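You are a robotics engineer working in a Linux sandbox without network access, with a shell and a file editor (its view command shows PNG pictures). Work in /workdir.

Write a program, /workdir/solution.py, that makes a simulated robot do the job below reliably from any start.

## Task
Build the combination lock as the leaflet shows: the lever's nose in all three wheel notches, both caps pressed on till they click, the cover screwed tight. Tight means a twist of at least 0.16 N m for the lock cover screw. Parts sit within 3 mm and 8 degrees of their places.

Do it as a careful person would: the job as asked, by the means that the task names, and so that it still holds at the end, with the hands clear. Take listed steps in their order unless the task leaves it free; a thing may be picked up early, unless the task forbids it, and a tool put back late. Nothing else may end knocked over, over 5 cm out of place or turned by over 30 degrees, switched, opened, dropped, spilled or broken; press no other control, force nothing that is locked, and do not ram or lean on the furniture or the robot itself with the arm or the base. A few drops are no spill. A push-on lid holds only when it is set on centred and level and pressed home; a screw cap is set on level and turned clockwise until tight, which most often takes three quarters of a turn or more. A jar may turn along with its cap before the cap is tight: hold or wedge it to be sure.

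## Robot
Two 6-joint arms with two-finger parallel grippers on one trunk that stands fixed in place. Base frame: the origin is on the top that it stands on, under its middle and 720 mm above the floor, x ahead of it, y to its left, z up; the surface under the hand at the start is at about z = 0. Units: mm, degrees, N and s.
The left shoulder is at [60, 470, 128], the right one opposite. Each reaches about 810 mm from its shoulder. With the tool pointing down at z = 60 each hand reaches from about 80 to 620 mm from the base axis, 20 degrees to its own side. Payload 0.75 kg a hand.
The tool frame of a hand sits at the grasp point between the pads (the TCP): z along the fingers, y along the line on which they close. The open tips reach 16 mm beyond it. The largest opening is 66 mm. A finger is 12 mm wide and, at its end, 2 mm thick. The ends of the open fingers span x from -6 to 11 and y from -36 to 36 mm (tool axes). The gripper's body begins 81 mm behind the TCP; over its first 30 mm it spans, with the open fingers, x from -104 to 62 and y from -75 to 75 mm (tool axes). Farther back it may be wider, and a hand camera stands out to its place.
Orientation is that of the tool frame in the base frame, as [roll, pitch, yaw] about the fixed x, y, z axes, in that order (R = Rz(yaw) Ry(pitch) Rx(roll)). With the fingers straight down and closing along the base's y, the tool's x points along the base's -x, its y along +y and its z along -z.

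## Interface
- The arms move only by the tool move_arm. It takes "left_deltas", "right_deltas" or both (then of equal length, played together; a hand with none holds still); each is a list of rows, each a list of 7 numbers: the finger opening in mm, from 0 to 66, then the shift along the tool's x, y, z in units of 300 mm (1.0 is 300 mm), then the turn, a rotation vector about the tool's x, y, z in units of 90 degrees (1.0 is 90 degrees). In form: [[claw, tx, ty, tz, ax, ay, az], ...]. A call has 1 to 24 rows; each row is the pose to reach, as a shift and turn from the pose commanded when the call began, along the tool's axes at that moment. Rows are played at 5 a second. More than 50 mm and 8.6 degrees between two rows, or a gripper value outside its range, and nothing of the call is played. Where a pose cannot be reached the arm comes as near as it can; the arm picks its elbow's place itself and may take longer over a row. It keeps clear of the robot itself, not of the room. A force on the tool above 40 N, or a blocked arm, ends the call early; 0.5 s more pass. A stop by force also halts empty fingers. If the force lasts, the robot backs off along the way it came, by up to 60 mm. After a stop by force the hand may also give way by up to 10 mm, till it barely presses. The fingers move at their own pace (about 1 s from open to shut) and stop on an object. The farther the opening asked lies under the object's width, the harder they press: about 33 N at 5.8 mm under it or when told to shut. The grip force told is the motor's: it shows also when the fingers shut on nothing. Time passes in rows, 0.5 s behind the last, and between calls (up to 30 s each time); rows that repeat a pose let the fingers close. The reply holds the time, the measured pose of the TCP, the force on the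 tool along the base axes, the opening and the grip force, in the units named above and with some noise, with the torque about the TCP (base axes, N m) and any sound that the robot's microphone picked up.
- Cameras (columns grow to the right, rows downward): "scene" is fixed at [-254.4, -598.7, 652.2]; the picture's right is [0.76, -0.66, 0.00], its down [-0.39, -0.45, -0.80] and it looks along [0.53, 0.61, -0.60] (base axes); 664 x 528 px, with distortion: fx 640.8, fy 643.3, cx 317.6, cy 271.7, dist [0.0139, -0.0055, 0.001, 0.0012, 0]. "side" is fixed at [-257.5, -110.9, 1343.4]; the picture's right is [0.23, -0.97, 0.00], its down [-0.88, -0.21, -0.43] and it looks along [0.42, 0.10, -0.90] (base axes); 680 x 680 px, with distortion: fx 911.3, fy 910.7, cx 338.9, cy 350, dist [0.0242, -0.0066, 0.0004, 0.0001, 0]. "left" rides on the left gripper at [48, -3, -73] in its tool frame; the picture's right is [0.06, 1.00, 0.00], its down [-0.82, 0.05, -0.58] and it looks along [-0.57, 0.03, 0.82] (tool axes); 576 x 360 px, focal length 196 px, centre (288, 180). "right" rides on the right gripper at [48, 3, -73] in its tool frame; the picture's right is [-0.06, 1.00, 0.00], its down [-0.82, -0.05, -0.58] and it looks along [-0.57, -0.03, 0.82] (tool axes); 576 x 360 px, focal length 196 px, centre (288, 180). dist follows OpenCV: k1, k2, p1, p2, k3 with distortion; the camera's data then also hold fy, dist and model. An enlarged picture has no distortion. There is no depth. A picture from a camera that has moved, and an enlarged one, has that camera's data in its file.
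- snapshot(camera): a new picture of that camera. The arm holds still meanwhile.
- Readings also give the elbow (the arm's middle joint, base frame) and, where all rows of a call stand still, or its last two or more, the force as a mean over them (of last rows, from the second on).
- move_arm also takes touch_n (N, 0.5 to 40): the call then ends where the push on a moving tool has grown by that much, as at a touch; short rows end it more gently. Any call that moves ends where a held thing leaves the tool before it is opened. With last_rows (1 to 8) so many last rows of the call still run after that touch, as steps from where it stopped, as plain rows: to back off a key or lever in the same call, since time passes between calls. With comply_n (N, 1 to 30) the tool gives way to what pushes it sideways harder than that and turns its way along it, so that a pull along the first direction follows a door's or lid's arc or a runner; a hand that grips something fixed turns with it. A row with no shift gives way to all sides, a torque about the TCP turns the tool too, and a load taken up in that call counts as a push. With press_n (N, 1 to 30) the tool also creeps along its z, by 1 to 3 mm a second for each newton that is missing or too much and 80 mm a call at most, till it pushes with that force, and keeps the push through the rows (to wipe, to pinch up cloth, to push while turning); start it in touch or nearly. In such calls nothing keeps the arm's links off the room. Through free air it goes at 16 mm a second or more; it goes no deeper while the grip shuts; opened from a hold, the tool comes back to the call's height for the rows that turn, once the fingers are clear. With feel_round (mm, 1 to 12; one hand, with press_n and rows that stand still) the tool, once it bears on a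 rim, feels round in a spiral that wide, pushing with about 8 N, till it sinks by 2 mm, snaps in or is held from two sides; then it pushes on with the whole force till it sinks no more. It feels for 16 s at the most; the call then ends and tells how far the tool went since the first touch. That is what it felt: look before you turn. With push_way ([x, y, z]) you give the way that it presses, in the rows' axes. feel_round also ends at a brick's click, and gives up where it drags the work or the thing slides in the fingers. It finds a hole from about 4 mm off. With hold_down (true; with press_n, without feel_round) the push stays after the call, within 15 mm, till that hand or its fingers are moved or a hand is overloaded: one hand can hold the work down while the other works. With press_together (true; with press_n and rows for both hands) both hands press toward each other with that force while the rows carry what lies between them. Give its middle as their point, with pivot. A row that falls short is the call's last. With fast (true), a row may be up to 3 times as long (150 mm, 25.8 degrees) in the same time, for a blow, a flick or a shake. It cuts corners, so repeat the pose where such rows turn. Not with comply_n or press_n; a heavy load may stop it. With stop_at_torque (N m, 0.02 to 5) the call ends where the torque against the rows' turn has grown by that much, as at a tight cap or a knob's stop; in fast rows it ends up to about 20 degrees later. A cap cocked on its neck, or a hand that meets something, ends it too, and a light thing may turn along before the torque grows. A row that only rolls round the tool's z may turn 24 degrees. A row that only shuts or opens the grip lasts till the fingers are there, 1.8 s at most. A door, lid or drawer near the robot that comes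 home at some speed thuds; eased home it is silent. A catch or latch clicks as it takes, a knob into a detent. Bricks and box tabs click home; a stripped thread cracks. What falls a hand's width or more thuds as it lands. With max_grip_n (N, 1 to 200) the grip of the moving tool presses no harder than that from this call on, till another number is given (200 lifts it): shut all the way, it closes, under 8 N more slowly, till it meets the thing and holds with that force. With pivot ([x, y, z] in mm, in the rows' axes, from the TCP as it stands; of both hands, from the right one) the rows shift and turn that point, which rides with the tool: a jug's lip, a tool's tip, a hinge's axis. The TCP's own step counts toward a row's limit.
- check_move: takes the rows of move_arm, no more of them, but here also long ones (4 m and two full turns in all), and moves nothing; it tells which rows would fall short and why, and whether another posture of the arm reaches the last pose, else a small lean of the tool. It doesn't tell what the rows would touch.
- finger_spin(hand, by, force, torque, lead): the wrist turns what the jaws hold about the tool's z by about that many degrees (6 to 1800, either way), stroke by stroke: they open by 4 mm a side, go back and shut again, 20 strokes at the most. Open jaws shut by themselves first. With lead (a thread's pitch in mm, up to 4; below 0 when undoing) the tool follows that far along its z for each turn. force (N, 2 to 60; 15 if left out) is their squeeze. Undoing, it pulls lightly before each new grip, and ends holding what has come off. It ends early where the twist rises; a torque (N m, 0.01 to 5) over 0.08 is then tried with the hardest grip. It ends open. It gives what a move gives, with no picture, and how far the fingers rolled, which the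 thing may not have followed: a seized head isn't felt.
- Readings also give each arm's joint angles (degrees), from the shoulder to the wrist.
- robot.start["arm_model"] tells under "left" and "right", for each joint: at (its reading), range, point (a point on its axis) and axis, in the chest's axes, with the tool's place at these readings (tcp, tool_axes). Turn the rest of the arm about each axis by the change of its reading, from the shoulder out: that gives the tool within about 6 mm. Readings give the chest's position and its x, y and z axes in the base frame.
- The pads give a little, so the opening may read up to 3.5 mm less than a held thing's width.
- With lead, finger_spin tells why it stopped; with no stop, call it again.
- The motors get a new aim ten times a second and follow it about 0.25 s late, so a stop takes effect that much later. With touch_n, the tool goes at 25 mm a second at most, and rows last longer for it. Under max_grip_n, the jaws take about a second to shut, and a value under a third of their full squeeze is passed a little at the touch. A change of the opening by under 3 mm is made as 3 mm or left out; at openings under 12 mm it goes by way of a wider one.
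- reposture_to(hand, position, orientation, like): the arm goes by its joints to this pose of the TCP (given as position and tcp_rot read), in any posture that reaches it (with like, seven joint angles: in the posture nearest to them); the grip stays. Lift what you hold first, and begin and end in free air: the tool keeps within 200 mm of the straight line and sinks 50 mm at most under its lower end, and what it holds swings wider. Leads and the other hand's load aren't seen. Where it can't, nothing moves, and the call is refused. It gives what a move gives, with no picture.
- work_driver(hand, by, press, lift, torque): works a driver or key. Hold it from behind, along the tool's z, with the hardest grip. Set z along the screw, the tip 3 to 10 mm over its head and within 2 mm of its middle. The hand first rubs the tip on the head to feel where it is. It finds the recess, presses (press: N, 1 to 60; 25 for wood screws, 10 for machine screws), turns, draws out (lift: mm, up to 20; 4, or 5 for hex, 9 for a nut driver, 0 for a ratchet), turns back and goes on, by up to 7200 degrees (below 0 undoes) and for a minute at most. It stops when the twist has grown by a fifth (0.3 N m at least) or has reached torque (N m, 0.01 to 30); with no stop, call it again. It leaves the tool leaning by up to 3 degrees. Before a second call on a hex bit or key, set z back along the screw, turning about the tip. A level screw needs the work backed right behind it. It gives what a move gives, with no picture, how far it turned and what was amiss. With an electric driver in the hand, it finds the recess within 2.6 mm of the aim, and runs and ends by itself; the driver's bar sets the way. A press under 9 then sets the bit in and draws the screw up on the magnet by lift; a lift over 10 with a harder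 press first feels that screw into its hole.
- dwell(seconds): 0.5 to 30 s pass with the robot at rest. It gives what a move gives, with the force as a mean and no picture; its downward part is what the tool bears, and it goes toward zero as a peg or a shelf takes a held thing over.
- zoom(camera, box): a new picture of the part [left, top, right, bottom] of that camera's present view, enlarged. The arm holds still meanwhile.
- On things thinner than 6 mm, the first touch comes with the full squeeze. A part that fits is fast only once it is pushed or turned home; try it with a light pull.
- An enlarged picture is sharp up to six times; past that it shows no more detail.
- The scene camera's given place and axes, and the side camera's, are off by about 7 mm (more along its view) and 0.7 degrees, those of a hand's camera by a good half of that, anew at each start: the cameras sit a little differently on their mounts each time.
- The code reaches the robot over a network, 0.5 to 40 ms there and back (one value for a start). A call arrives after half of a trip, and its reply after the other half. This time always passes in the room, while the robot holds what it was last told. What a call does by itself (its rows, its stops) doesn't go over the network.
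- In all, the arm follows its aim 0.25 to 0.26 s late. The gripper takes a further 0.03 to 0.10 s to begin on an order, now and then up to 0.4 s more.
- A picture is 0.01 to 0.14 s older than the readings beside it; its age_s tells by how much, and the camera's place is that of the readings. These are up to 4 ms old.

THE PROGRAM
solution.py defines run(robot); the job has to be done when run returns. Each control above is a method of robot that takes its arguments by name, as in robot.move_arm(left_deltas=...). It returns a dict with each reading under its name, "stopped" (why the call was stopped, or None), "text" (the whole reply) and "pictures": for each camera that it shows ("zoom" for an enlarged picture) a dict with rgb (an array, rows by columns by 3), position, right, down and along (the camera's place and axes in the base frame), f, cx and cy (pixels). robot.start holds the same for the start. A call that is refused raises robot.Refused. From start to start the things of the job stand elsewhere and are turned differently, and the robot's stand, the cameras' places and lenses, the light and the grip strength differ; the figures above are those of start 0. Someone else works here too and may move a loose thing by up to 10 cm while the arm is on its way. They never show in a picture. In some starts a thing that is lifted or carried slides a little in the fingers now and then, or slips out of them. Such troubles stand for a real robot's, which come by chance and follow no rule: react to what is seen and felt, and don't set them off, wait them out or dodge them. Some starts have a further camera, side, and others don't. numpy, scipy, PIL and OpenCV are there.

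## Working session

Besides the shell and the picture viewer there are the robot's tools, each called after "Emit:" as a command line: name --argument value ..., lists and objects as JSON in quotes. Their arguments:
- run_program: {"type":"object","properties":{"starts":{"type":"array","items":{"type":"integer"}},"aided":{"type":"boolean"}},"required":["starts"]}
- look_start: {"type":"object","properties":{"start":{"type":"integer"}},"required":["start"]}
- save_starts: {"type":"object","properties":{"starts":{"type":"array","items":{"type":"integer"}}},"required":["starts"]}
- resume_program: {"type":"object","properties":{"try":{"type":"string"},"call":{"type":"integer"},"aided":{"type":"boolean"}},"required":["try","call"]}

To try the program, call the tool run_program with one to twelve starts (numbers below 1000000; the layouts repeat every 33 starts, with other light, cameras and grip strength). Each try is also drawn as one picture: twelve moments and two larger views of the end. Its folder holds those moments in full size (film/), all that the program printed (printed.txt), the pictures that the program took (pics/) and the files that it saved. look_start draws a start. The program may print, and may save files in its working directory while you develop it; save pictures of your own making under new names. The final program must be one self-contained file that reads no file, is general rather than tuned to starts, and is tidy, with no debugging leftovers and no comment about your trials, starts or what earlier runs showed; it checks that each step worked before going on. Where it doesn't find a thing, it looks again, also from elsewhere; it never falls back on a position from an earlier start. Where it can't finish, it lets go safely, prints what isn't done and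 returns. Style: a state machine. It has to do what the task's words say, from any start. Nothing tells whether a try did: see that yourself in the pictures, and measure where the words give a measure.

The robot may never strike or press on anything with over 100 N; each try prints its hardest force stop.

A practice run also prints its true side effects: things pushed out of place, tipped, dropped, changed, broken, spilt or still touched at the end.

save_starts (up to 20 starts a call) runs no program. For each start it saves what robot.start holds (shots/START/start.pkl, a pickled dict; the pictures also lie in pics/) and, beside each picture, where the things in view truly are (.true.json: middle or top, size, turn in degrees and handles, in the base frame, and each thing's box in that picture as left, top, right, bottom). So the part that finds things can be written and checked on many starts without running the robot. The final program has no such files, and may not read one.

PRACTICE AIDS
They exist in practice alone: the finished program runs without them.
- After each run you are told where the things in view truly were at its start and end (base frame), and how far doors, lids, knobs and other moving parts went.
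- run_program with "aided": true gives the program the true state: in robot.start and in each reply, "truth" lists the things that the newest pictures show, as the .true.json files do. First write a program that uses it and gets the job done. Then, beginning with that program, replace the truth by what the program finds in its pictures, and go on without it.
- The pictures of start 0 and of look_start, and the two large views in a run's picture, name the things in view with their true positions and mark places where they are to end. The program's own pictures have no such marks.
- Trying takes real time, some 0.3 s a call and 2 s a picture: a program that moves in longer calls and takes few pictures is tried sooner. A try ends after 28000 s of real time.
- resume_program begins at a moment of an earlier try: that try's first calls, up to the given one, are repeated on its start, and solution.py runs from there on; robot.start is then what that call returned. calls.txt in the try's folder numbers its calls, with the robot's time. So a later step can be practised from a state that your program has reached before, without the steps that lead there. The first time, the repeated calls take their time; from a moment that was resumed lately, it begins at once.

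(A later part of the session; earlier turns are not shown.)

Emit:
run_program --starts '[1,3,8,9,16,19,20,22]'

```text
start 1: the program ran to its end; ended at 1543 s after 841 calls; force stops 0; side effects: none; picture: runs/028_start1/film.png
truly, at the start (base frame, mm): brass lock wheel middle [272.0, 343.0, 21.0], turned -41.0 degrees; wheel spacer middle [347.0, 374.0, 20.0], turned -76.0 degrees; steel lock wheel middle [211.0, 235.0, 21.0], turned -136.0 degrees; wheel spacer middle [361.0, 318.0, 20.0], turned -76.0 degrees; copper lock wheel middle [190.0, 322.0, 21.0], turned -6.0 degrees; wheel spacer middle [375.0, 261.0, 20.0], turned -76.0 degrees; drive disc middle [294.0, 255.0, 21.0], turned -76.0 degrees; lock bolt middle [129.0, -258.0, 18.0], turned 92.0 degrees; lock lever middle [181.0, -56.0, 12.0], turned -133.0 degrees; relock spring middle [400.0, -54.0, 8.0], turned -169.0 degrees; relock plunger middle [231.0, -204.0, 21.0], turned -144.0 degrees; lock cover middle [426.0, 54.0, 39.0], turned -108.0 degrees; post cap middle [351.0, -84.0, 10.0], turned 4.0 degrees; lever cap middle [384.0, -167.0, 16.0], turned -7.0 degrees; lock cover screw middle [183.0, -181.0, 4.0], turned -41.0 degrees; lock cover screw middle [130.0, -4.0, 4.0], turned 30.0 degrees
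truly, at the end (base frame, mm): brass lock wheel middle [278.0, 73.0, 37.0], turned -89.0 degrees; wheel spacer middle [278.0, 72.0, 41.0], turned -134.0 degrees; steel lock wheel middle [278.0, 73.0, 45.0], turned -90.0 degrees; wheel spacer middle [278.0, 72.0, 59.0], turned -108.0 degrees; copper lock wheel middle [278.0, 73.0, 54.0], turned -93.0 degrees; wheel spacer middle [277.0, 72.0, 50.0], turned -108.0 degrees; drive disc middle [278.0, 73.0, 64.0], turned -94.0 degrees; lock bolt middle [278.0, 5.0, 47.0], turned -91.0 degrees; lock lever middle [278.0, 35.0, 46.0], turned -87.0 degrees; relock spring middle [309.0, 37.0, 37.0], turned -124.0 degrees; relock plunger middle [309.0, 36.0, 56.0], turned 6.0 degrees; lock cover middle [279.0, 51.0, 62.0], turned -90.0 degrees; post cap middle [278.0, 72.0, 74.0], turned -164.0 degrees; lever cap middle [278.0, 26.0, 64.0], turned -96.0 degrees; lock cover screw middle [247.0, -4.0, 81.0], turned -78.0 degrees; lock cover screw middle [310.0, 106.0, 81.0], turned -155.0 degrees
The lock is built.

start 3: the program ran to its end; ended at 1916 s after 1057 calls; force stops 0; side effects: none; picture: runs/028_start3/film.png
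truly, at the start (base frame, mm): brass lock wheel middle [372.0, 366.0, 21.0], turned -48.0 degrees; wheel spacer middle [450.0, 388.0, 20.0], turned -83.0 degrees; steel lock wheel middle [299.0, 266.0, 21.0], turned -143.0 degrees; wheel spacer middle [457.0, 331.0, 20.0], turned -83.0 degrees; copper lock wheel middle [287.0, 355.0, 21.0], turned -13.0 degrees; wheel spacer middle [464.0, 273.0, 20.0], turned -83.0 degrees; drive disc middle [383.0, 276.0, 21.0], turned -83.0 degrees; lock bolt middle [500.0, -217.0, 18.0], turned 144.0 degrees; lock lever middle [268.0, -260.0, 22.0], turned -71.0 degrees; relock spring middle [389.0, -146.0, 6.0], turned 90.0 degrees; relock plunger middle [502.0, -74.0, 11.0], turned 180.0 degrees; lock cover middle [437.0, 114.0, 39.0], turned 152.0 degrees; post cap middle [103.0, -64.0, 6.0], turned 91.0 degrees; lever cap middle [133.0, -176.0, 6.0], turned 14.0 degrees; lock cover screw middle [386.0, -29.0, 4.0], turned 41.0 degrees; lock cover screw middle [104.0, -9.0, 4.0], turned 131.0 degrees
truly, at the end (base frame, mm): brass lock wheel middle [278.0, 72.0, 37.0], turned -90.0 degrees; wheel spacer middle [278.0, 72.0, 59.0], turned -136.0 degrees; steel lock wheel middle [278.0, 72.0, 45.0], turned -90.0 degrees; wheel spacer middle [278.0, 72.0, 50.0], turned -161.0 degrees; copper lock wheel middle [278.0, 72.0, 54.0], turned -91.0 degrees; wheel spacer middle [278.0, 72.0, 41.0], turned -96.0 degrees; drive disc middle [278.0, 72.0, 64.0], turned -126.0 degrees; lock bolt middle [278.0, 5.0, 47.0], turned -89.0 degrees; lock lever middle [278.0, 34.0, 46.0], turned -90.0 degrees; relock spring middle [309.0, 36.0, 37.0], turned -87.0 degrees; relock plunger middle [308.0, 36.0, 56.0], turned -40.0 degrees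; lock cover middle [285.0, 51.0, 65.0], turned -93.0 degrees; post cap middle [278.0, 72.0, 74.0], turned 15.0 degrees; lever cap middle [278.0, 26.0, 64.0], turned -92.0 degrees; lock cover screw middle [386.0, -29.0, 4.0], turned 41.0 degrees; lock cover screw middle [104.0, -9.0, 4.0], turned 131.0 degrees
Not done: fit the cover, fit the screw 1, fit the screw 2, tighten screw 1, tighten screw 2. The last trouble: the cover is not to be seen.

start 8: the program ran to its end; ended at 1331 s after 713 calls; force stops 0; side effects: none; picture: runs/028_start8/film.png
truly, at the start (base frame, mm): brass lock wheel middle [303.0, 341.0, 21.0], turned -51.0 degrees; wheel spacer middle [382.0, 359.0, 20.0], turned -86.0 degrees; steel lock wheel middle [224.0, 245.0, 21.0], turned -146.0 degrees; wheel spacer middle [386.0, 301.0, 20.0], turned -86.0 degrees; copper lock wheel middle [218.0, 335.0, 21.0], turned -16.0 degrees; wheel spacer middle [390.0, 243.0, 20.0], turned -86.0 degrees; drive disc middle [309.0, 251.0, 21.0], turned -86.0 degrees; lock bolt middle [151.0, -102.0, 26.0], turned -38.0 degrees; lock lever middle [87.0, 110.0, 12.0], turned -111.0 degrees; relock spring middle [152.0, -254.0, 6.0], turned -84.0 degrees; relock plunger middle [375.0, 169.0, 11.0], turned 46.0 degrees; lock cover middle [387.0, 72.0, 39.0], turned 178.0 degrees; post cap middle [157.0, -315.0, 6.0], turned -82.0 degrees; lever cap middle [28.0, -97.0, 6.0], turned -143.0 degrees; lock cover screw middle [319.0, -38.0, 4.0], turned -45.0 degrees; lock cover screw middle [337.0, -88.0, 4.0], turned -16.0 degrees
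truly, at the end (base frame, mm): brass lock wheel middle [228.0, 72.0, 37.0], turned -87.0 degrees; wheel spacer middle [228.0, 72.0, 41.0], turned -154.0 degrees; steel lock wheel middle [228.0, 72.0, 45.0], turned -87.0 degrees; wheel spacer middle [228.0, 72.0, 59.0], turned -95.0 degrees; copper lock wheel middle [228.0, 73.0, 54.0], turned -86.0 degrees; wheel spacer middle [228.0, 72.0, 50.0], turned -97.0 degrees; drive disc middle [228.0, 72.0, 64.0], turned -113.0 degrees; lock bolt middle [228.0, 4.0, 47.0], turned -90.0 degrees; relock spring middle [259.0, 35.0, 37.0], turned 130.0 degrees; relock plunger middle [259.0, 36.0, 56.0], turned 123.0 degrees; lock cover middle [228.0, 51.0, 62.0], turned -90.0 degrees; post cap middle [228.0, 72.0, 74.0], turned 41.0 degrees; lever cap middle [228.0, 25.0, 64.0], turned -127.0 degrees; lock cover screw middle [260.0, 106.0, 81.0], turned 138.0 degrees; lock cover screw middle [197.0, -4.0, 81.0], turned 24.0 degrees; lamp hood middle [375.0, -445.0, 50.0], turned -90.0 degrees
The lock is built.

start 9: the program ran to its end; ended at 1327 s after 724 calls; force stops 0; side effects: none; picture: runs/028_start9/film.png
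truly, at the start (base frame, mm): brass lock wheel middle [381.0, 347.0, 21.0], turned -62.0 degrees; wheel spacer middle [462.0, 349.0, 20.0], turned -97.0 degrees; steel lock wheel middle [285.0, 268.0, 21.0], turned -157.0 degrees; wheel spacer middle [454.0, 291.0, 20.0], turned -97.0 degrees; copper lock wheel middle [296.0, 358.0, 21.0], turned -27.0 degrees; wheel spacer middle [447.0, 234.0, 20.0], turned -97.0 degrees; drive disc middle [369.0, 257.0, 21.0], turned -97.0 degrees; lock bolt middle [223.0, -161.0, 28.0], turned 106.0 degrees; lock lever middle [203.0, -279.0, 9.0], turned 124.0 degrees; relock spring middle [328.0, -238.0, 18.0], turned 31.0 degrees; relock plunger middle [179.0, 9.0, 11.0], turned 142.0 degrees; lock cover middle [441.0, 79.0, 39.0], turned -131.0 degrees; post cap middle [136.0, -142.0, 6.0], turned 140.0 degrees; lever cap middle [369.0, -31.0, 6.0], turned -57.0 degrees; lock cover screw middle [491.0, -121.0, 4.0], turned -122.0 degrees; lock cover screw middle [219.0, -340.0, 4.0], turned -7.0 degrees
truly, at the end (base frame, mm): brass lock wheel middle [278.0, 72.0, 37.0], turned -84.0 degrees; wheel spacer middle [278.0, 72.0, 50.0], turned -150.0 degrees; steel lock wheel middle [278.0, 73.0, 45.0], turned -83.0 degrees; wheel spacer middle [278.0, 72.0, 41.0], turned -108.0 degrees; copper lock wheel middle [278.0, 73.0, 54.0], turned -81.0 degrees; wheel spacer middle [278.0, 72.0, 59.0], turned -75.0 degrees; drive disc middle [278.0, 72.0, 64.0], turned -135.0 degrees; lock bolt middle [278.0, 4.0, 47.0], turned -91.0 degrees; lock lever middle [279.0, 34.0, 46.0], turned -98.0 degrees; relock spring middle [309.0, 35.0, 37.0], turned -43.0 degrees; relock plunger middle [309.0, 36.0, 56.0], turned -173.0 degrees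; lock cover middle [278.0, 50.0, 62.0], turned -89.0 degrees; post cap middle [278.0, 72.0, 74.0], turned -8.0 degrees; lever cap middle [278.0, 26.0, 64.0], turned -42.0 degrees; lock cover screw middle [247.0, -4.0, 81.0], turned -97.0 degrees; lock cover screw middle [310.0, 106.0, 81.0], turned -163.0 degrees
The lock is built.

start 16: the program ran to its end; ended at 2824 s after 1290 calls; force stops 0; side effects: none; picture: runs/028_start16/film.png
truly, at the start (base frame, mm): brass lock wheel middle [280.0, 567.0, 21.0], turned -30.0 degrees; wheel spacer middle [347.0, 613.0, 20.0], turned -65.0 degrees; steel lock wheel middle [242.0, 450.0, 21.0], turned -125.0 degrees; wheel spacer middle [372.0, 561.0, 20.0], turned -65.0 degrees; copper lock wheel middle [203.0, 531.0, 21.0], turned 5.0 degrees; wheel spacer middle [397.0, 509.0, 20.0], turned -65.0 degrees; drive disc middle [319.0, 486.0, 21.0], turned -65.0 degrees; lock bolt middle [255.0, -39.0, 28.0], turned 168.0 degrees; lock lever middle [40.0, 181.0, 12.0], turned 72.0 degrees; relock spring middle [157.0, -111.0, 8.0], turned 37.0 degrees; relock plunger middle [155.0, 295.0, 11.0], turned 21.0 degrees; lock cover middle [419.0, 300.0, 39.0], turned -79.0 degrees; post cap middle [164.0, -67.0, 6.0], turned 78.0 degrees; lever cap middle [383.0, 18.0, 8.0], turned 90.0 degrees; lock cover screw middle [91.0, 121.0, 4.0], turned 72.0 degrees; lock cover screw middle [308.0, -111.0, 4.0], turned -115.0 degrees
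truly, at the end (base frame, mm): brass lock wheel middle [278.0, 272.0, 37.0], turned -91.0 degrees; wheel spacer middle [278.0, 272.0, 59.0], turned -143.0 degrees; steel lock wheel middle [278.0, 272.0, 45.0], turned -89.0 degrees; wheel spacer middle [278.0, 272.0, 50.0], turned -138.0 degrees; copper lock wheel middle [278.0, 272.0, 54.0], turned -91.0 degrees; wheel spacer middle [278.0, 272.0, 41.0], turned -143.0 degrees; drive disc middle [278.0, 272.0, 64.0], turned -141.0 degrees; lock bolt middle [278.0, 205.0, 47.0], turned -91.0 degrees; lock lever middle [279.0, 235.0, 46.0], turned -89.0 degrees; relock spring middle [309.0, 236.0, 37.0], turned -39.0 degrees; relock plunger middle [309.0, 236.0, 56.0], turned 65.0 degrees; lock cover middle [279.0, 249.0, 62.0], turned -90.0 degrees; post cap middle [278.0, 272.0, 74.0], turned -12.0 degrees; lever cap middle [279.0, 227.0, 64.0], turned 27.0 degrees; lock cover screw middle [247.0, 196.0, 81.0], turned -161.0 degrees; lock cover screw middle [310.0, 306.0, 81.0], turned -119.0 degrees
Not done: tighten screw 2, put the screwdriver back. The last trouble: too many tries to aim the screwdriver.

start 19: the program ran to its end; ended at 1549 s after 762 calls; force stops 0; side effects: none; picture: runs/028_start19/film.png
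truly, at the start (base frame, mm): brass lock wheel middle [288.0, 348.0, 21.0], turned -46.0 degrees; wheel spacer middle [365.0, 374.0, 20.0], turned -81.0 degrees; steel lock wheel middle [220.0, 245.0, 21.0], turned -141.0 degrees; wheel spacer middle [375.0, 317.0, 20.0], turned -81.0 degrees; copper lock wheel middle [205.0, 334.0, 21.0], turned -11.0 degrees; wheel spacer middle [384.0, 259.0, 20.0], turned -81.0 degrees; drive disc middle [303.0, 259.0, 21.0], turned -81.0 degrees; lock bolt middle [56.0, -218.0, 18.0], turned 50.0 degrees; lock lever middle [421.0, -298.0, 12.0], turned -36.0 degrees; relock spring middle [484.0, -89.0, 8.0], turned -157.0 degrees; relock plunger middle [176.0, -162.0, 7.0], turned 92.0 degrees; lock cover middle [435.0, 85.0, 39.0], turned -66.0 degrees; post cap middle [285.0, -111.0, 16.0], turned -58.0 degrees; lever cap middle [89.0, -23.0, 6.0], turned -70.0 degrees; lock cover screw middle [325.0, -63.0, 8.0], turned 81.0 degrees; lock cover screw middle [493.0, -255.0, 4.0], turned 59.0 degrees
truly, at the end (base frame, mm): brass lock wheel middle [278.0, 72.0, 37.0], turned -90.0 degrees; wheel spacer middle [278.0, 72.0, 50.0], turned -143.0 degrees; steel lock wheel middle [278.0, 72.0, 45.0], turned -90.0 degrees; wheel spacer middle [278.0, 72.0, 41.0], turned -123.0 degrees; copper lock wheel middle [278.0, 72.0, 54.0], turned -90.0 degrees; wheel spacer middle [278.0, 72.0, 59.0], turned -108.0 degrees; drive disc middle [278.0, 72.0, 64.0], turned -96.0 degrees; lock bolt middle [278.0, 5.0, 47.0], turned -92.0 degrees; lock lever middle [279.0, 34.0, 46.0], turned -90.0 degrees; relock spring middle [309.0, 35.0, 37.0], turned -5.0 degrees; relock plunger middle [309.0, 36.0, 56.0], turned 119.0 degrees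; lock cover middle [278.0, 50.0, 62.0], turned -89.0 degrees; post cap middle [278.0, 72.0, 74.0], turned 169.0 degrees; lever cap middle [279.0, 26.0, 64.0], turned -174.0 degrees; lock cover screw middle [247.0, -4.0, 81.0], turned -48.0 degrees; lock cover screw middle [50.0, 149.0, 4.0], turned -21.0 degrees
Not done: fit the screw 2, tighten screw 1, tighten screw 2. The last trouble: no grip leads the screw 2 to its place.

start 20: the program ran to its end; ended at 1595 s after 799 calls; force stops 0; side effects: none; picture: runs/028_start20/film.png
truly, at the start (base frame, mm): brass lock wheel middle [281.0, 345.0, 21.0], turned -85.0 degrees; wheel spacer middle [357.0, 316.0, 20.0], turned -120.0 degrees; steel lock wheel middle [163.0, 309.0, 21.0], turned -180.0 degrees; wheel spacer middle [328.0, 266.0, 20.0], turned -120.0 degrees; copper lock wheel middle [207.0, 387.0, 21.0], turned -50.0 degrees; wheel spacer middle [300.0, 215.0, 20.0], turned -120.0 degrees; drive disc middle [237.0, 266.0, 21.0], turned -120.0 degrees; lock bolt middle [272.0, -222.0, 28.0], turned 36.0 degrees; lock lever middle [163.0, 17.0, 12.0], turned 67.0 degrees; relock spring middle [106.0, -262.0, 8.0], turned 99.0 degrees; relock plunger middle [156.0, -223.0, 11.0], turned -140.0 degrees; lock cover middle [458.0, 118.0, 39.0], turned -92.0 degrees; post cap middle [338.0, -63.0, 6.0], turned -36.0 degrees; lever cap middle [314.0, -308.0, 6.0], turned 101.0 degrees; lock cover screw middle [375.0, 11.0, 4.0], turned 38.0 degrees; lock cover screw middle [237.0, -279.0, 14.0], turned 166.0 degrees
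truly, at the end (base frame, mm): brass lock wheel middle [278.0, 72.0, 37.0], turned -90.0 degrees; wheel spacer middle [278.0, 72.0, 41.0], turned -164.0 degrees; steel lock wheel middle [278.0, 73.0, 45.0], turned -90.0 degrees; wheel spacer middle [278.0, 72.0, 50.0], turned -149.0 degrees; copper lock wheel middle [278.0, 73.0, 54.0], turned -89.0 degrees; wheel spacer middle [278.0, 73.0, 59.0], turned -119.0 degrees; drive disc middle [278.0, 72.0, 64.0], turned -134.0 degrees; lock bolt middle [278.0, 4.0, 47.0], turned -90.0 degrees; lock lever middle [279.0, 34.0, 46.0], turned -90.0 degrees; relock spring middle [310.0, 36.0, 37.0], turned -5.0 degrees; relock plunger middle [309.0, 36.0, 56.0], turned -5.0 degrees; lock cover middle [277.0, 51.0, 62.0], turned -90.0 degrees; post cap middle [278.0, 72.0, 74.0], turned 1.0 degrees; lever cap middle [278.0, 26.0, 64.0], turned -19.0 degrees; lock cover screw middle [247.0, -4.0, 81.0], turned -79.0 degrees; lock cover screw middle [310.0, 106.0, 81.0], turned 116.0 degrees
The lock is built.

start 22: the program ran to its end; ended at 1967 s after 958 calls; force stops 0; side effects: none; picture: runs/028_start22/film.png
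truly, at the start (base frame, mm): brass lock wheel middle [264.0, 371.0, 21.0], turned -45.0 degrees; wheel spacer middle [341.0, 397.0, 20.0], turned -80.0 degrees; steel lock wheel middle [196.0, 267.0, 21.0], turned -140.0 degrees; wheel spacer middle [351.0, 340.0, 20.0], turned -80.0 degrees; copper lock wheel middle [180.0, 356.0, 21.0], turned -10.0 degrees; wheel spacer middle [361.0, 283.0, 20.0], turned -80.0 degrees; drive disc middle [280.0, 282.0, 21.0], turned -80.0 degrees; lock bolt middle [304.0, -265.0, 27.0], turned -94.0 degrees; lock lever middle [247.0, -270.0, 17.0], turned 85.0 degrees; relock spring middle [233.0, -172.0, 18.0], turned 128.0 degrees; relock plunger middle [124.0, -10.0, 11.0], turned 77.0 degrees; lock cover middle [416.0, 108.0, 39.0], turned -90.0 degrees; post cap middle [107.0, -286.0, 6.0], turned -22.0 degrees; lever cap middle [419.0, 13.0, 6.0], turned 17.0 degrees; lock cover screw middle [143.0, -174.0, 4.0], turned -138.0 degrees; lock cover screw middle [95.0, -135.0, 4.0], turned -12.0 degrees
truly, at the end (base frame, mm): brass lock wheel middle [278.0, 72.0, 37.0], turned -89.0 degrees; wheel spacer middle [278.0, 72.0, 59.0], turned -128.0 degrees; steel lock wheel middle [278.0, 72.0, 45.0], turned -90.0 degrees; wheel spacer middle [278.0, 72.0, 41.0], turned -121.0 degrees; copper lock wheel middle [278.0, 73.0, 54.0], turned -90.0 degrees; wheel spacer middle [278.0, 72.0, 50.0], turned -107.0 degrees; drive disc middle [278.0, 72.0, 64.0], turned -80.0 degrees; lock bolt middle [278.0, 4.0, 47.0], turned -92.0 degrees; lock lever middle [279.0, 34.0, 46.0], turned -90.0 degrees; relock spring middle [309.0, 36.0, 37.0], turned 41.0 degrees; relock plunger middle [309.0, 36.0, 56.0], turned 137.0 degrees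; lock cover middle [277.0, 51.0, 62.0], turned -90.0 degrees; post cap middle [278.0, 72.0, 74.0], turned -173.0 degrees; lever cap middle [279.0, 26.0, 64.0], turned 62.0 degrees; lock cover screw middle [310.0, 106.0, 81.0], turned 117.0 degrees; lock cover screw middle [247.0, -4.0, 81.0], turned -96.0 degrees
The lock is built.
```

```bash
cd /workdir; awk 'NR%8==1' /tmp/mon.txt; for s in 1 3 8 9 16 19 20 22; do echo "--- $s $(grep RSS runs/028_start$s/notes.txt | tail -1) $(grep '==' runs/028_start$s/notes.txt | tail -1) pecks $(grep -c PECK runs/028_start$s/notes.txt) wig $(grep -c wiggle runs/028_start$s/notes.txt)"; grep -E "TROUBLE|>> |WATCH|CLOSER" runs/028_start$s/notes.txt | grep -v "torque\|snap\|click" | cut -c1-170 | head -12; done
```

```text
01:49:25 337 3646 1.29 24676 0.5 python3.13 13896 0.3 process_api 
01:57:26 2307 1677 14.84 339332 14.4 python3.13 339188 16.6 python3.13 
02:05:26 2563 1421 0.56 336028 10.6 python3.13 336008 12.7 python3.13 
02:13:27 2654 1330 0.87 370016 11.5 python3.13 350688 11.7 python3.13 
02:21:27 2623 1361 0.23 371600 10.6 python3.13 365240 8.8 python3.13 
02:29:27 2588 1396 0.04 373008 9.4 python3.13 365988 7.9 python3.13 
02:37:28 920 3064 0.17 333496 10.0 python3.13 317752 6.9 python3.13 
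02:45:28 940 3044 0.03 356512 10.0 python3.13 318508 6.0 python3.13 
02:53:28 627 3356 0.08 332060 6.0 python3.13 24676 0.6 python3.13 
03:01:28 623 3360 0.00 332664 5.4 python3.13 24676 0.6 python3.13 
03:09:29 620 3364 0.00 333364 4.9 python3.13 24676 0.6 python3.13 
--- 1 [840] RSS 414 [840] == finish screwdriver call 840 t 1536.8 real 2607 cpu 187 pecks 10 wig 8
[316] CLOSER lever [180. -54.] 3 0.0 False
[322] CLOSER lever [178. -57.] 3 0.0 False
[322] TROUBLE look_closer Trouble('the lever is not to be seen')
[772]   >> move_arm stopped in row 16 (left hand): the held thing left the tool; the commanded pose is now the measured one
[772] TROUBLE run_down Trouble('the wrist was stopped')
--- 3 [1057] RSS 424 [1057] == survey cover call 1057 t 1916.2 real 2755 cpu 286 pecks 12 wig 45
[209]   >> move_arm stopped in row 5 (left hand): the held thing left the tool; the commanded pose is now the measured one
[209] TROUBLE grasp Trouble('the arm was stopped while rising')
[461] CLOSER post cap [ 99. -64.] 3 0.52 [ 99.64 -66.82   0.96   0.    -0.01  -0.  ]
[535] TROUBLE peck Trouble('the bolt sits askew in the fingers')
[748] CLOSER spring [110.  71.] 3 0.5 [109.04  77.91   0.35  -0.02   0.     0.  ]
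[884] CLOSER cover [275.  46.] 3 0.59 [275.11  53.18  26.74  -0.2   -0.12 -89.72]
[913] TROUBLE inspect Trouble('the cover is not in the lock')
[1026] CLOSER cover [283.  54.] 3 0.35 [283.48  56.14  29.55  -0.06   0.05 -93.42]
[1034] CLOSER cover [ 416. -396.] 3 0.15 [ 446.03 -432.89   -1.89    0.02    0.03  -88.86]
[1043] CLOSER cover [278.  47.] 3 0.33 [283.47  55.66  29.79  -0.1    0.02 -93.08]
[1051] CLOSER cover [ 416. -396.] 3 0.14 [ 445.93 -433.22   -1.98    0.03    0.04  -88.95]
[1051] TROUBLE look_closer Trouble('the cover is not to be seen')
--- 8 [712] RSS 440 [712] == finish screwdriver call 712 t 1325.4 real 2490 cpu 151 pecks 2 wig 16
--- 9 [722] RSS 415 [722] == finish screwdriver call 722 t 1320.3 real 2485 cpu 179 pecks 4 wig 16
[649]   >> move_arm stopped in row 14 (left hand): the held thing left the tool; the commanded pose is now the measured one
[649] TROUBLE run_down Trouble('the wrist was stopped')
--- 16 [1290] RSS 401 [1290] == survey screwdriver call 1290 t 2823.9 real 5070 cpu 238 pecks 0 wig 0
[322] CLOSER lever cap [129. -40.] 3 0.0 False
[322] TROUBLE look_closer Trouble('the lever cap is not to be seen')
[895] TROUBLE aim_driver Trouble('too many tries to aim the screwdriver')
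[911] TROUBLE put_back Trouble('the second hand did not get hold of the screwdriver')
[1257] TROUBLE aim_driver Trouble('too many tries to aim the screwdriver')
[1290] WATCHDOG
--- 19 [762] RSS 500 [762] == survey screw 2 call 762 t 1549.5 real 2588 cpu 335 pecks 3 wig 0
[302] CLOSER lever [ 431. -290.] 3 0.47 [ 434.73 -297.02   -0.81    0.01    0.01  144.87]
[477] CLOSER screw 1 [90. 90.] 3 0.53 [ 88.51  90.23   5.62 -77.34  44.89  98.99]
[514]   >> move_arm stopped in row 6 (left hand): the held thing left the tool; the commanded pose is now the measured one
[514] TROUBLE run_down Trouble('the wrist was stopped')
[557]   >> move_arm stopped in row 6 (left hand): the held thing left the tool; the commanded pose is now the measured one
[557] TROUBLE run_down Trouble('the wrist was stopped')
[720]   >> move_arm stopped in row 10 (right hand): the held thing left the tool; the commanded pose is now the measured one
[720] TROUBLE run_down Trouble('the wrist was stopped')
[734] CLOSER screw 2 [287. -14.] 3 0.37 [291.32 -14.41  48.63 -61.56  64.08  71.53]
[742] CLOSER screw 2 [ 552. -504.] 3 0.19 [ 551.46 -499.6     5.03 -109.23    3.09  139.8 ]
[750] CLOSER screw 2 [ 562. -509.] 3 0.17 [ 553.75 -506.21    3.68   -0.   -179.99   -0.  ]
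[757] CLOSER screw 2 [281. -20.] 3 0.45 [280.54 -22.53  44.82  86.37  98.52 -66.47]
--- 20 [797] RSS 457 [797] == finish screwdriver call 797 t 1588.7 real 2614 cpu 195 pecks 0 wig 0
[510]   >> move_arm stopped in row 14 (right hand): the held thing left the tool; the commanded pose is now the measured one
[510] TROUBLE run_down Trouble('the wrist was stopped')
[525] CLOSER screw 2 [ 243. -278.] 3 0.22 [ 235.2  -281.4     4.74  -59.32   58.57   75.93]
[531] CLOSER screw 2 [ 246. -281.] 3 0.19 [ 240.21 -280.92    4.92  -59.01   58.76   75.53]
[538] CLOSER screw 2 [331. 249.] 3 0.14 [343.08 252.3   10.78  48.84  77.03   4.08]
[546] CLOSER screw 2 [ 387. -161.] 3 0.21 [ 387.71 -170.44    5.4    -0.12   76.      0.15]
[550] CLOSER screw 2 [ 338. -410.] 2 0.21 [ 333.91 -416.11    4.85   -0.57   76.      0.72]
[550] TROUBLE look_closer Trouble('the screw 2 is not to be seen')
[716]   >> move_arm stopped in row 16 (left hand): the held thing left the tool; the commanded pose is now the measured one
[716] TROUBLE run_down Trouble('the wrist was stopped')
--- 22 [957] RSS 433 [957] == finish screwdriver call 957 t 1962.4 real 3395 cpu 355 pecks 4 wig 8
[267] CLOSER bolt [307. 235.] 3 0.25 [302.82 244.97  38.36 161.57  15.4   10.62]
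[274] CLOSER bolt [ 304. -273.] 3 0.63 [ 304.38 -263.17   10.2    12.47   12.52  -92.73]
[672]   >> move_arm stopped in row 17 (left hand): the held thing left the tool; the commanded pose is now the measured one
[672] TROUBLE tighten Trouble('the screwdriver is not in the fingers')
[772] TROUBLE survey IndexError('list index out of range')
[943] CLOSER screwdriver [132.  62.] 3 0.55 [181.24 -26.13   7.07 -87.36  51.39  91.97]
```

```bash
cd /workdir && awk '/== plan lever /{f=1} /== plan spring/{f=0} f' runs/028_start9/notes.txt | grep -v "hue\|RSS" | cut -c1-175 | head -90
```

```text
[289] == plan lever call 289 t 498.0 real 1008 cpu 130
[289] PLAN lever right 12.4 [112.6  -34.27   1.2 ] tilts [35, 55] [ 46.  18. 117.   7.  79.   8.] [  63.   20.  126.   95.   43. -138.] pt [12.92  8.5  19.4 ]
[289] == approach lever call 289 t 498.0 real 1016 cpu 133
[292]   land [-0.33 -0.45 -0.41] [-0.01  0.07  0.06 -0.    0.03 -0.09]
[293]   fit 88 LEVER [-0.28  0.51  0.83  0.02 -0.03 -0.33] score 0.67 n 161
[293] AT lever 0.67 161
[293] == grasp lever call 293 t 511.4 real 1026 cpu 134
[294]   land [ 0.71  1.22 -0.15] [ 0.07  0.32 -0.42  0.01  0.26  0.17]
[295]   land [-1.88 -0.55 -1.03] [ 0.01 -0.23  0.58  0.29 -0.56 -0.16]
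[296]   land [-0.15 -0.81 -0.71] [-0.08 -0.02  0.21 -0.02 -0.22  0.01]
[297]   grip 34.3 33.4 miss [-0.06  0.   -1.53]
[298] == set_down lever call 298 t 522.1 real 1036 cpu 134
[301]   land [ 0.49 -1.41  0.01] [-0.09 -0.23  0.33  0.12 -0.16 -0.34]
[305]   fit 89 LEVER [-0.83 -0.56  0.45  0.02  0.    0.1 ] score 0.55 n 230
[305]   fit 90 LEVER [-0.83 -0.57  0.45  0.01  0.    0.1 ] score 0.55 n 230
[305] DOWN lever 0.55
[305] == choose lever call 305 t 534.0 real 1048 cpu 134
[305] == plan lever call 305 t 534.0 real 1048 cpu 134
[305] PLAN lever right 4.2 final tilts [0, 0] [83. 25. 95.  0. 59. 53.] [ 66.  44.  56.  -0.  80. -24.] pt [ 3.5  0.  21.8]
[305] == approach lever call 305 t 534.0 real 1048 cpu 134
[308]   land [-0.36  0.47  0.57] [ 0.13 -0.03 -0.08 -0.18  0.01  0.18]
[309]   fit 91 LEVER [-0.63 -0.11  0.7  -0.16  0.04 -0.11] score 0.51 n 217
[309] AT lever 0.51 217
[309] == grasp lever call 309 t 542.8 real 1055 cpu 134
[310]   land [ 1.19 -0.68  1.08] [-0.23 -0.35  0.36  0.16 -0.29 -0.21]
[311]   land [-1.   -0.49 -0.89] [ 0.06  0.15 -0.05  0.16  0.18  0.07]
[312]   grip 17.5 32.8 miss [-1.11 -0.   -0.98]
[313] == align lever call 313 t 551.2 real 1063 cpu 134
[315]   land [ 0.17 -0.2  -2.29] [ 0.03  0.01  0.42 -0.16 -0.42  0.06]
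[317]   fit 92 BASE [-0.86 -0.3   0.01  0.    0.    0.09] score 0.59 n 489
[317]   fit 93 LEVER [ 0.33  0.17 -0.96 -0.06 -0.26 -0.72] score 0.62 n 210
[317]   fit 94 LEVER [-0.92  0.18 -0.81  0.14  0.49 -1.11] score 0.49 n 212
[317]   fit 95 LEVER [-0.87  0.16 -0.66  0.13  2.27 -1.1 ] score 0.31 n 211
[317]   HELD [ 0.37  0.08 -0.94 -0.06 -0.26 -0.72] [0.62, 0.49, 0.31]
[317] == enter lever call 317 t 556.6 real 1070 cpu 135
[318]   land [ 0.1  -0.08  3.3 ] [-0.03 -0.1  -0.46  0.05  0.54 -0.07]
[319]   land [ 0.78  0.11 -1.59] [-0.12 -0.06  0.41  0.12 -0.56 -0.02]
[320]   land [-1.21 -0.5  -2.32] [ 0.05 -0.13  0.68  0.13 -0.46  0.25]
[321]   land [0.56 1.23 3.11] [-0.04  0.12 -0.81  0.12  0.49 -0.09]
[322]   push 27.0 0 [0.16 0.12 0.34] [2.0, 2.6, 2.6] 17.5
[322] == insert lever call 322 t 566.0 real 1083 cpu 135
[323]   push 19.3 0 [0.33 0.31 2.7 ] [0.8, 2.3, 3.0] 17.5
[324]   push 11.3 0 [0.1  0.3  1.79] [0.3, 2.3, 2.3] 17.5
[325]   push 3.3 0 [0.25 0.4  1.21] [0.7, 1.6, 2.2] 17.5
[326]   push 0.0 0 [0.33 0.9  2.74] [0.5, 0.5, 5.7] 17.5
[328] == inspect lever call 328 t 573.7 real 1095 cpu 135
[330]   fit 96 BASE [ 0.08  0.04  0.01  0.   -0.   -0.04] score 0.59 n 483
[330]   fit 97 LEVER [ 0.57 -0.24  3.68  0.83  0.94  1.07] score 0.60 n 187
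[330]   fit 98 LEVER [ 0.61 -0.46  0.33  0.98  1.11  0.95] score 0.63 n 190
[330]   fit 99 LEVER [ 0.63 -0.63 -2.4   2.02  0.99  0.88] score 0.64 n 193
[330] SEATED lever [-0.22 -0.56  5.31  0.98 -2.03  0.88] [0.6, 0.63, 0.64]
[330] == plan lever call 330 t 573.7 real 1097 cpu 135
[330] PLAN lever right 3.8 final tilts [2, 0] [ 65.  42.  58.   2.  78. -26.] [ 66.  43.  56.  -0.  80. -24.] pt [ 3.5  0.  21.8]
[330] == approach lever call 330 t 573.7 real 1097 cpu 136
[332]   land [ 0.59 -1.22 -5.04] [-0.07  0.14  0.71 -0.1  -0.53 -0.23]
[333]   fit 100 LEVER [ 0.09 -0.75  0.25  0.03 -0.02 -0.24] score 0.61 n 157
[333] AT lever 0.61 157
[333] == grasp lever call 333 t 577.8 real 1101 cpu 136
[334]   land [0.7  1.65 6.77] [-0.07 -0.43 -0.51  0.2   0.27  0.12]
[335]   land [-0.28  0.43  1.72] [ 0.03  0.   -0.34  0.05  0.34  0.24]
[336]   land [-0.39 -0.15  0.07] [ 0.07 -0.2   0.35 -0.09 -0.29  0.05]
[337]   grip 17.5 33.1 miss [-0.05 -0.   -0.06]
[338] == align lever call 338 t 589.1 real 1110 cpu 136
[340]   land [ 1.43 -0.51 -2.05] [-0.15  0.    0.39 -0.03 -0.45  0.13]
[342]   fit 101 BASE [-0.07  0.12  0.01  0.    0.    0.07] score 0.61 n 479
[342]   fit 102 LEVER [-0.41  0.2   0.61  0.11  0.04 -0.18] score 0.63 n 210
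[342]   fit 103 LEVER [-1.3   0.14 -0.68  0.07  1.31 -0.13] score 0.64 n 210
[342]   fit 104 LEVER [-2.3   0.1  -0.94  0.14  1.52 -0.36] score 0.50 n 210
[342]   HELD [-0.42  0.2   0.61  0.11  0.04 -0.18] [0.63, 0.64, 0.5]
[342] == enter lever call 342 t 592.3 real 1114 cpu 136
[343]   land [-0.24 -0.24  2.17] [-0.01  0.11 -0.61  0.07  0.74 -0.16]
[344]   land [-0.27  0.99  1.56] [ 0.07 -0.25  0.16 -0.   -0.36  0.16]
[345]   land [-0.48  1.08  1.63] [ 0.07 -0.12 -0.09  0.05 -0.1   0.07]
[346]   land [-0.72 -1.45 -2.25] [ 0.03  0.19  0.09 -0.06  0.33 -0.04]
[347]   push 27.0 0 [0.22 0.36 0.61] [0.8, 3.6, 3.1] 17.5
[347] == insert lever call 347 t 601.6 real 1127 cpu 136
[348]   push 19.6 0 [ 0.1  -0.16  0.8 ] [1.2, 3.6, 2.7] 17.5
[349]   push 11.6 0 [-0.22 -0.26  2.12] [1.3, 1.2, 2.1] 17.5
[350]   push 3.6 0 [0.03 0.03 1.92] [-1.2, -1.7, 4.7] 17.5
[351]   push 0.0 0 [0.12 0.02 5.44] [2.3, 5.9, 10.8] 17.5
[352]   push 0.0 4 [0.21 0.14 5.27] [2.5, 3.1, 13.8] 17.5
[353]   wiggle 3 0 0 6.723808514062924 [-6.5, -12.5, -3.6]
[354]   wiggle -3 0 0 5.520537194741401 [-1.6, -2.5, 1.5]
[355]   wiggle 0 1.5 0 5.222912129292645 [-8.2, -16.9, 2.2]
[356]   wiggle 0 -1.5 0 5.1459311239481025 [1.5, 5.7, 1.0]
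[357]   wiggle 0 0 1.5 5.14595107885534 [-6.2, -14.8, 0.9]
[358]   wiggle 0 0 -1.5 5.1222458078096835 [-7.8, -15.0, 1.7]
[359]   wiggle 6 0 0 5.146723010185234 [1.9, 4.7, 3.1]
[360]   wiggle -6 0 0 5.158283771264287 [-2.1, -2.4, 5.5]
[362] == inspect lever call 362 t 619.5 real 1163 cpu 136
```

```bash
cd /workdir && cat src/20_arm.py
```

```text
# ---------------------------------------------------------------- arms

UPPER_ARM, FOREARM, HAND_LENGTH, ELBOW_CRANK = 305.9, 300.0, 199.74, 11.22
JOINT_LOW = np.array([-170, -100, 20, -110, 14, -170])
JOINT_HIGH = np.array([170, 66, 172, 110, 122, 170])
DEAD_BAND = np.array([0.3, 0.5, 0.5, 0.2, 0.2, 0.35])
RUN_UP = np.array([0.6, 0, 0, 1.0, 0, 1.0])
LINK_WEIGHTS = (1.06e-3, 0.7e-3, 1.2e-3)
ROW_TURN, MAX_ROWS, WIDE_OPEN = 6.0, 24, 66.0


class Link:
    """The robot's controls, with the newest readings kept."""

    def __init__(self, robot):
        self.robot, self.reading, self.clicks = robot, robot.start, 0

    def call(self, control, **arguments):
        try:
            reply = getattr(self.robot, control)(**arguments)
        except self.robot.Refused as refusal:
            raise Trouble(f'{control} was refused: {refusal}') from refusal
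        if 'left_position' in reply:
            self.reading = reply
            self.clicks += any(line.startswith('heard') and ('snap' in line or 'click' in line)
                               for line in reply['text'].splitlines())
        return reply


class Arm:
    """One arm. Poses and joints are true ones, that is readings corrected by the calibration."""

    def __init__(self, link, side):
        self.link, self.side = link, side
        self.sign = -1 if side == 'left' else 1
        self.shoulder = np.array([60.0, -470.0 * self.sign, 128.0])
        self.offset = np.zeros(6)
        self.trim = np.zeros(6)
        self.opening = WIDE_OPEN
        self.command = self.read_joints()
        self.aim = self.command.copy()
        self.in_step = False
        picture = link.reading['pictures'][side]
        self.lens = np.array([picture['cx'], picture['cy'], picture['f']], float)
        self.frame = np.array(np.shape(picture['rgb'])[1::-1])
        self.told_mount = inv(self.read_pose()) @ told_camera(picture)
        self.mount = self.told_mount.copy()

    def frames(self, joints):
        """Poses of the shoulder, the elbow, the wrist's three joints and the tool."""
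        q = np.moveaxis(np.asarray(joints, float), -1, 0)
        waist = shift(*self.shoulder) @ rot(Z, self.sign * q[0])
        elbow = waist @ rot(Y, q[1] + ELBOW_CRANK) @ shift(z=UPPER_ARM)
        wrist = elbow @ rot(Y, q[2] - 90 - ELBOW_CRANK) @ shift(x=FOREARM)
        hand = wrist @ rot(X, self.sign * q[3]) @ rot(Y, q[4]) @ rot(X, self.sign * q[5])
        return elbow, wrist, hand @ rot(Y, 90) @ shift(z=HAND_LENGTH)

    def forward(self, joints):
        return self.frames(joints)[-1]

    def inverse(self, T):
        """Joints for tool poses, elbow up; NaN where out of reach."""
        wrist = T[..., :3, 3] - HAND_LENGTH * T[..., :3, Z] - self.shoulder
        out, high = norm(wrist[..., :2], axis=-1), wrist[..., Z]
        span = np.hypot(out, high)
        cosine = (UPPER_ARM ** 2 + span ** 2 - FOREARM ** 2) / (2 * UPPER_ARM * span)
        lean = np.arctan2(out, high) - np.arccos(np.where(abs(cosine) < 1, cosine, np.nan))
        pitch = np.degrees(np.arctan2(UPPER_ARM * np.cos(lean) - high, out - UPPER_ARM * np.sin(lean)))
        W = rot(Y, -pitch) @ rot(Z, -heading(wrist)) @ T @ rot(Y, -90)
        second = np.degrees(lean) - ELBOW_CRANK
        return np.stack([self.sign * heading(wrist), second, pitch + 90 - second,
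                         self.sign * np.degrees(np.arctan2(W[..., 1, 0], -W[..., 2, 0])),
                         np.degrees(np.arccos(np.clip(W[..., 0, 0], -1, 1))),
                         self.sign * np.degrees(np.arctan2(W[..., 0, 1], W[..., 0, 2]))], -1)

    def read(self, name):
        return self.link.reading[f'{self.side}_{name}']

    def read_pose(self):
        turn = Rotation.from_euler('xyz', self.read('tcp_rot'), degrees=True)
        return make_pose(self.read('position'), turn.as_matrix())

    def read_joints(self):
        return self.inverse(self.read_pose())

    @property
    def joints(self):
        return self.read_joints() + self.offset

    @property
    def pose(self):
        return self.forward(self.joints)

    def command_for(self, joints):
        """The command under which the arm hangs at these joints."""
        nudged = joints + np.vstack([np.zeros(6), 0.1 * np.eye(6)])
        energy = sum(weight * frame[:, Z, 3] for weight, frame in zip(LINK_WEIGHTS, self.frames(nudged)))
        return joints - self.offset + self.trim + (energy[1:] - energy[0]) / np.radians(0.1)

    def send(self, commands, **options):
        """Play joint commands as rows; tells whether all of them were played."""
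        for first in range(0, len(commands), MAX_ROWS):
            chunk = np.array(commands[first:first + MAX_ROWS])
            steps = pose_step(inv(self.forward(self.command)) @ self.forward(chunk))
            rows = [[float(self.opening), *map(float, step / ([300] * 3 + [90] * 3))] for step in steps]
            reply = self.link.call('move_arm', **{f'{self.side}_deltas': rows}, **options)
            self.command = chunk[-1]
            if reply['stopped'] or 'out of reach' in reply['text']:
                self.lose_step()
                return False
        return True

    def lose_step(self):
        """After a stop the robot holds the arm where it is; count further rows from there."""
        self.aim = self.joints
        self.command, self.in_step = self.command_for(self.aim), False

    def regain_step(self):
        """In free air, give the arm an absolute command so that relative rows add up again."""
        self.aim, self.trim = self.joints, np.zeros(6)
        self.command = self.command_for(self.aim)
        T = self.forward(self.command)
        angles = Rotation.from_matrix(T[:3, :3]).as_euler('xyz', degrees=True)
        self.link.call('reposture_to', hand=self.side, position=T[:3, 3].tolist(),
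                       orientation=angles.tolist(), like=np.insert(self.command, 2, 0).tolist())
        self.in_step = True

    def between(self, path, speed):
        """Joints along a path of waypoints, at most `speed` mm or a row's turn apart."""
        fine = np.vstack([np.linspace(a, b, 8, endpoint=False) for a, b in zip(path, path[1:])] + [path[-1]])
        poses = self.forward(fine)
        steps = pose_step(inv(poses[:-1]) @ poses[1:])
        effort = np.maximum(norm(steps[:, :3], axis=1) / speed, norm(steps[:, 3:], axis=1) / ROW_TURN)
        clock = np.r_[0, np.cumsum(effort + 1e-9)]
        ticks = np.linspace(0, clock[-1], int(np.ceil(clock[-1])) + 1)[1:]
        return np.array([np.interp(ticks, clock, joint) for joint in fine.T]).T

    def follow(self, *legs, **options):
        """Play legs of (waypoints, speed), leading each moving joint by its friction."""
        commands, drive = [], np.zeros(6)
        for waypoints, speed in legs:
            if np.isnan(waypoints).any():
                raise Trouble('a pose is out of reach')
            for aim in self.between(np.vstack([self.aim, waypoints]), speed):
                drive, self.aim = np.clip(drive + (aim - self.aim) / 0.1, -1, 1), aim
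                commands.append(self.command_for(aim) + DEAD_BAND * drive)
        return self.send(commands + commands[-1:], **options)

    def straight(self, start, end):
        """Waypoints on the line between two poses."""
        step = pose_step(inv(start) @ end)
        count = int(norm(step[:3]) / 12) + 1
        return self.inverse(np.array([start @ small_pose(step * k / count) for k in range(1, count + 1)]))

    def go(self, T, speed=15.0, **options):
        return self.follow((self.straight(self.forward(self.aim), T), speed), **options)

    def come_down(self, T, clear=0.0, speed=5.0):
        """Come down onto a pose, each joint from the same side every time and in line from `clear` above it."""
        above, in_line = shift(z=clear + 14) @ T, shift(z=clear) @ T
        approach = self.straight(self.forward(self.aim), above)
        run_up = approach[-1:] - RUN_UP
        descent = np.vstack([self.straight(above, in_line), self.straight(in_line, T)])
        return self.follow((approach, 18), (run_up, 18), (descent, speed))

    def learn_trim(self, gain):
        self.trim -= np.clip(gain * (self.joints - self.aim), -1, 1)

    def land(self, T, tolerance, clear=0.0, tries=4):
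        """Come down onto a pose in free air, again and again until it is met."""
        for attempt in range(tries):
            if not self.come_down(T, clear):
                raise Trouble('the arm met something on its way down')
            error = self.pose[:3, 3] - T[:3, 3]
            note('  land', error, (self.joints - self.aim)) #dev
            self.learn_trim(0.5 if attempt else 0.8)
            if norm(error * (1, 1, 0.7)) < tolerance:
                break
        return error

    def roll(self, degrees):
        """Turn the last joint alone."""
        steps = np.outer(np.linspace(0, degrees, int(abs(degrees) / 20) + 2)[1:], np.eye(6)[5])
        self.aim = self.aim + steps[-1]
        if not self.send(self.command + steps):
            raise Trouble('the wrist was stopped')

    def grip(self, opening):
        """Work the fingers on the spot; gives the opening they reach."""
        self.opening = float(np.clip(opening, 0, WIDE_OPEN))
        self.send([self.command] * 2)
        return self.read('grip_width')


def told_camera(picture):
    return make_pose(picture['position'], np.array([picture['right'], picture['down'], picture['along']]).T)
```

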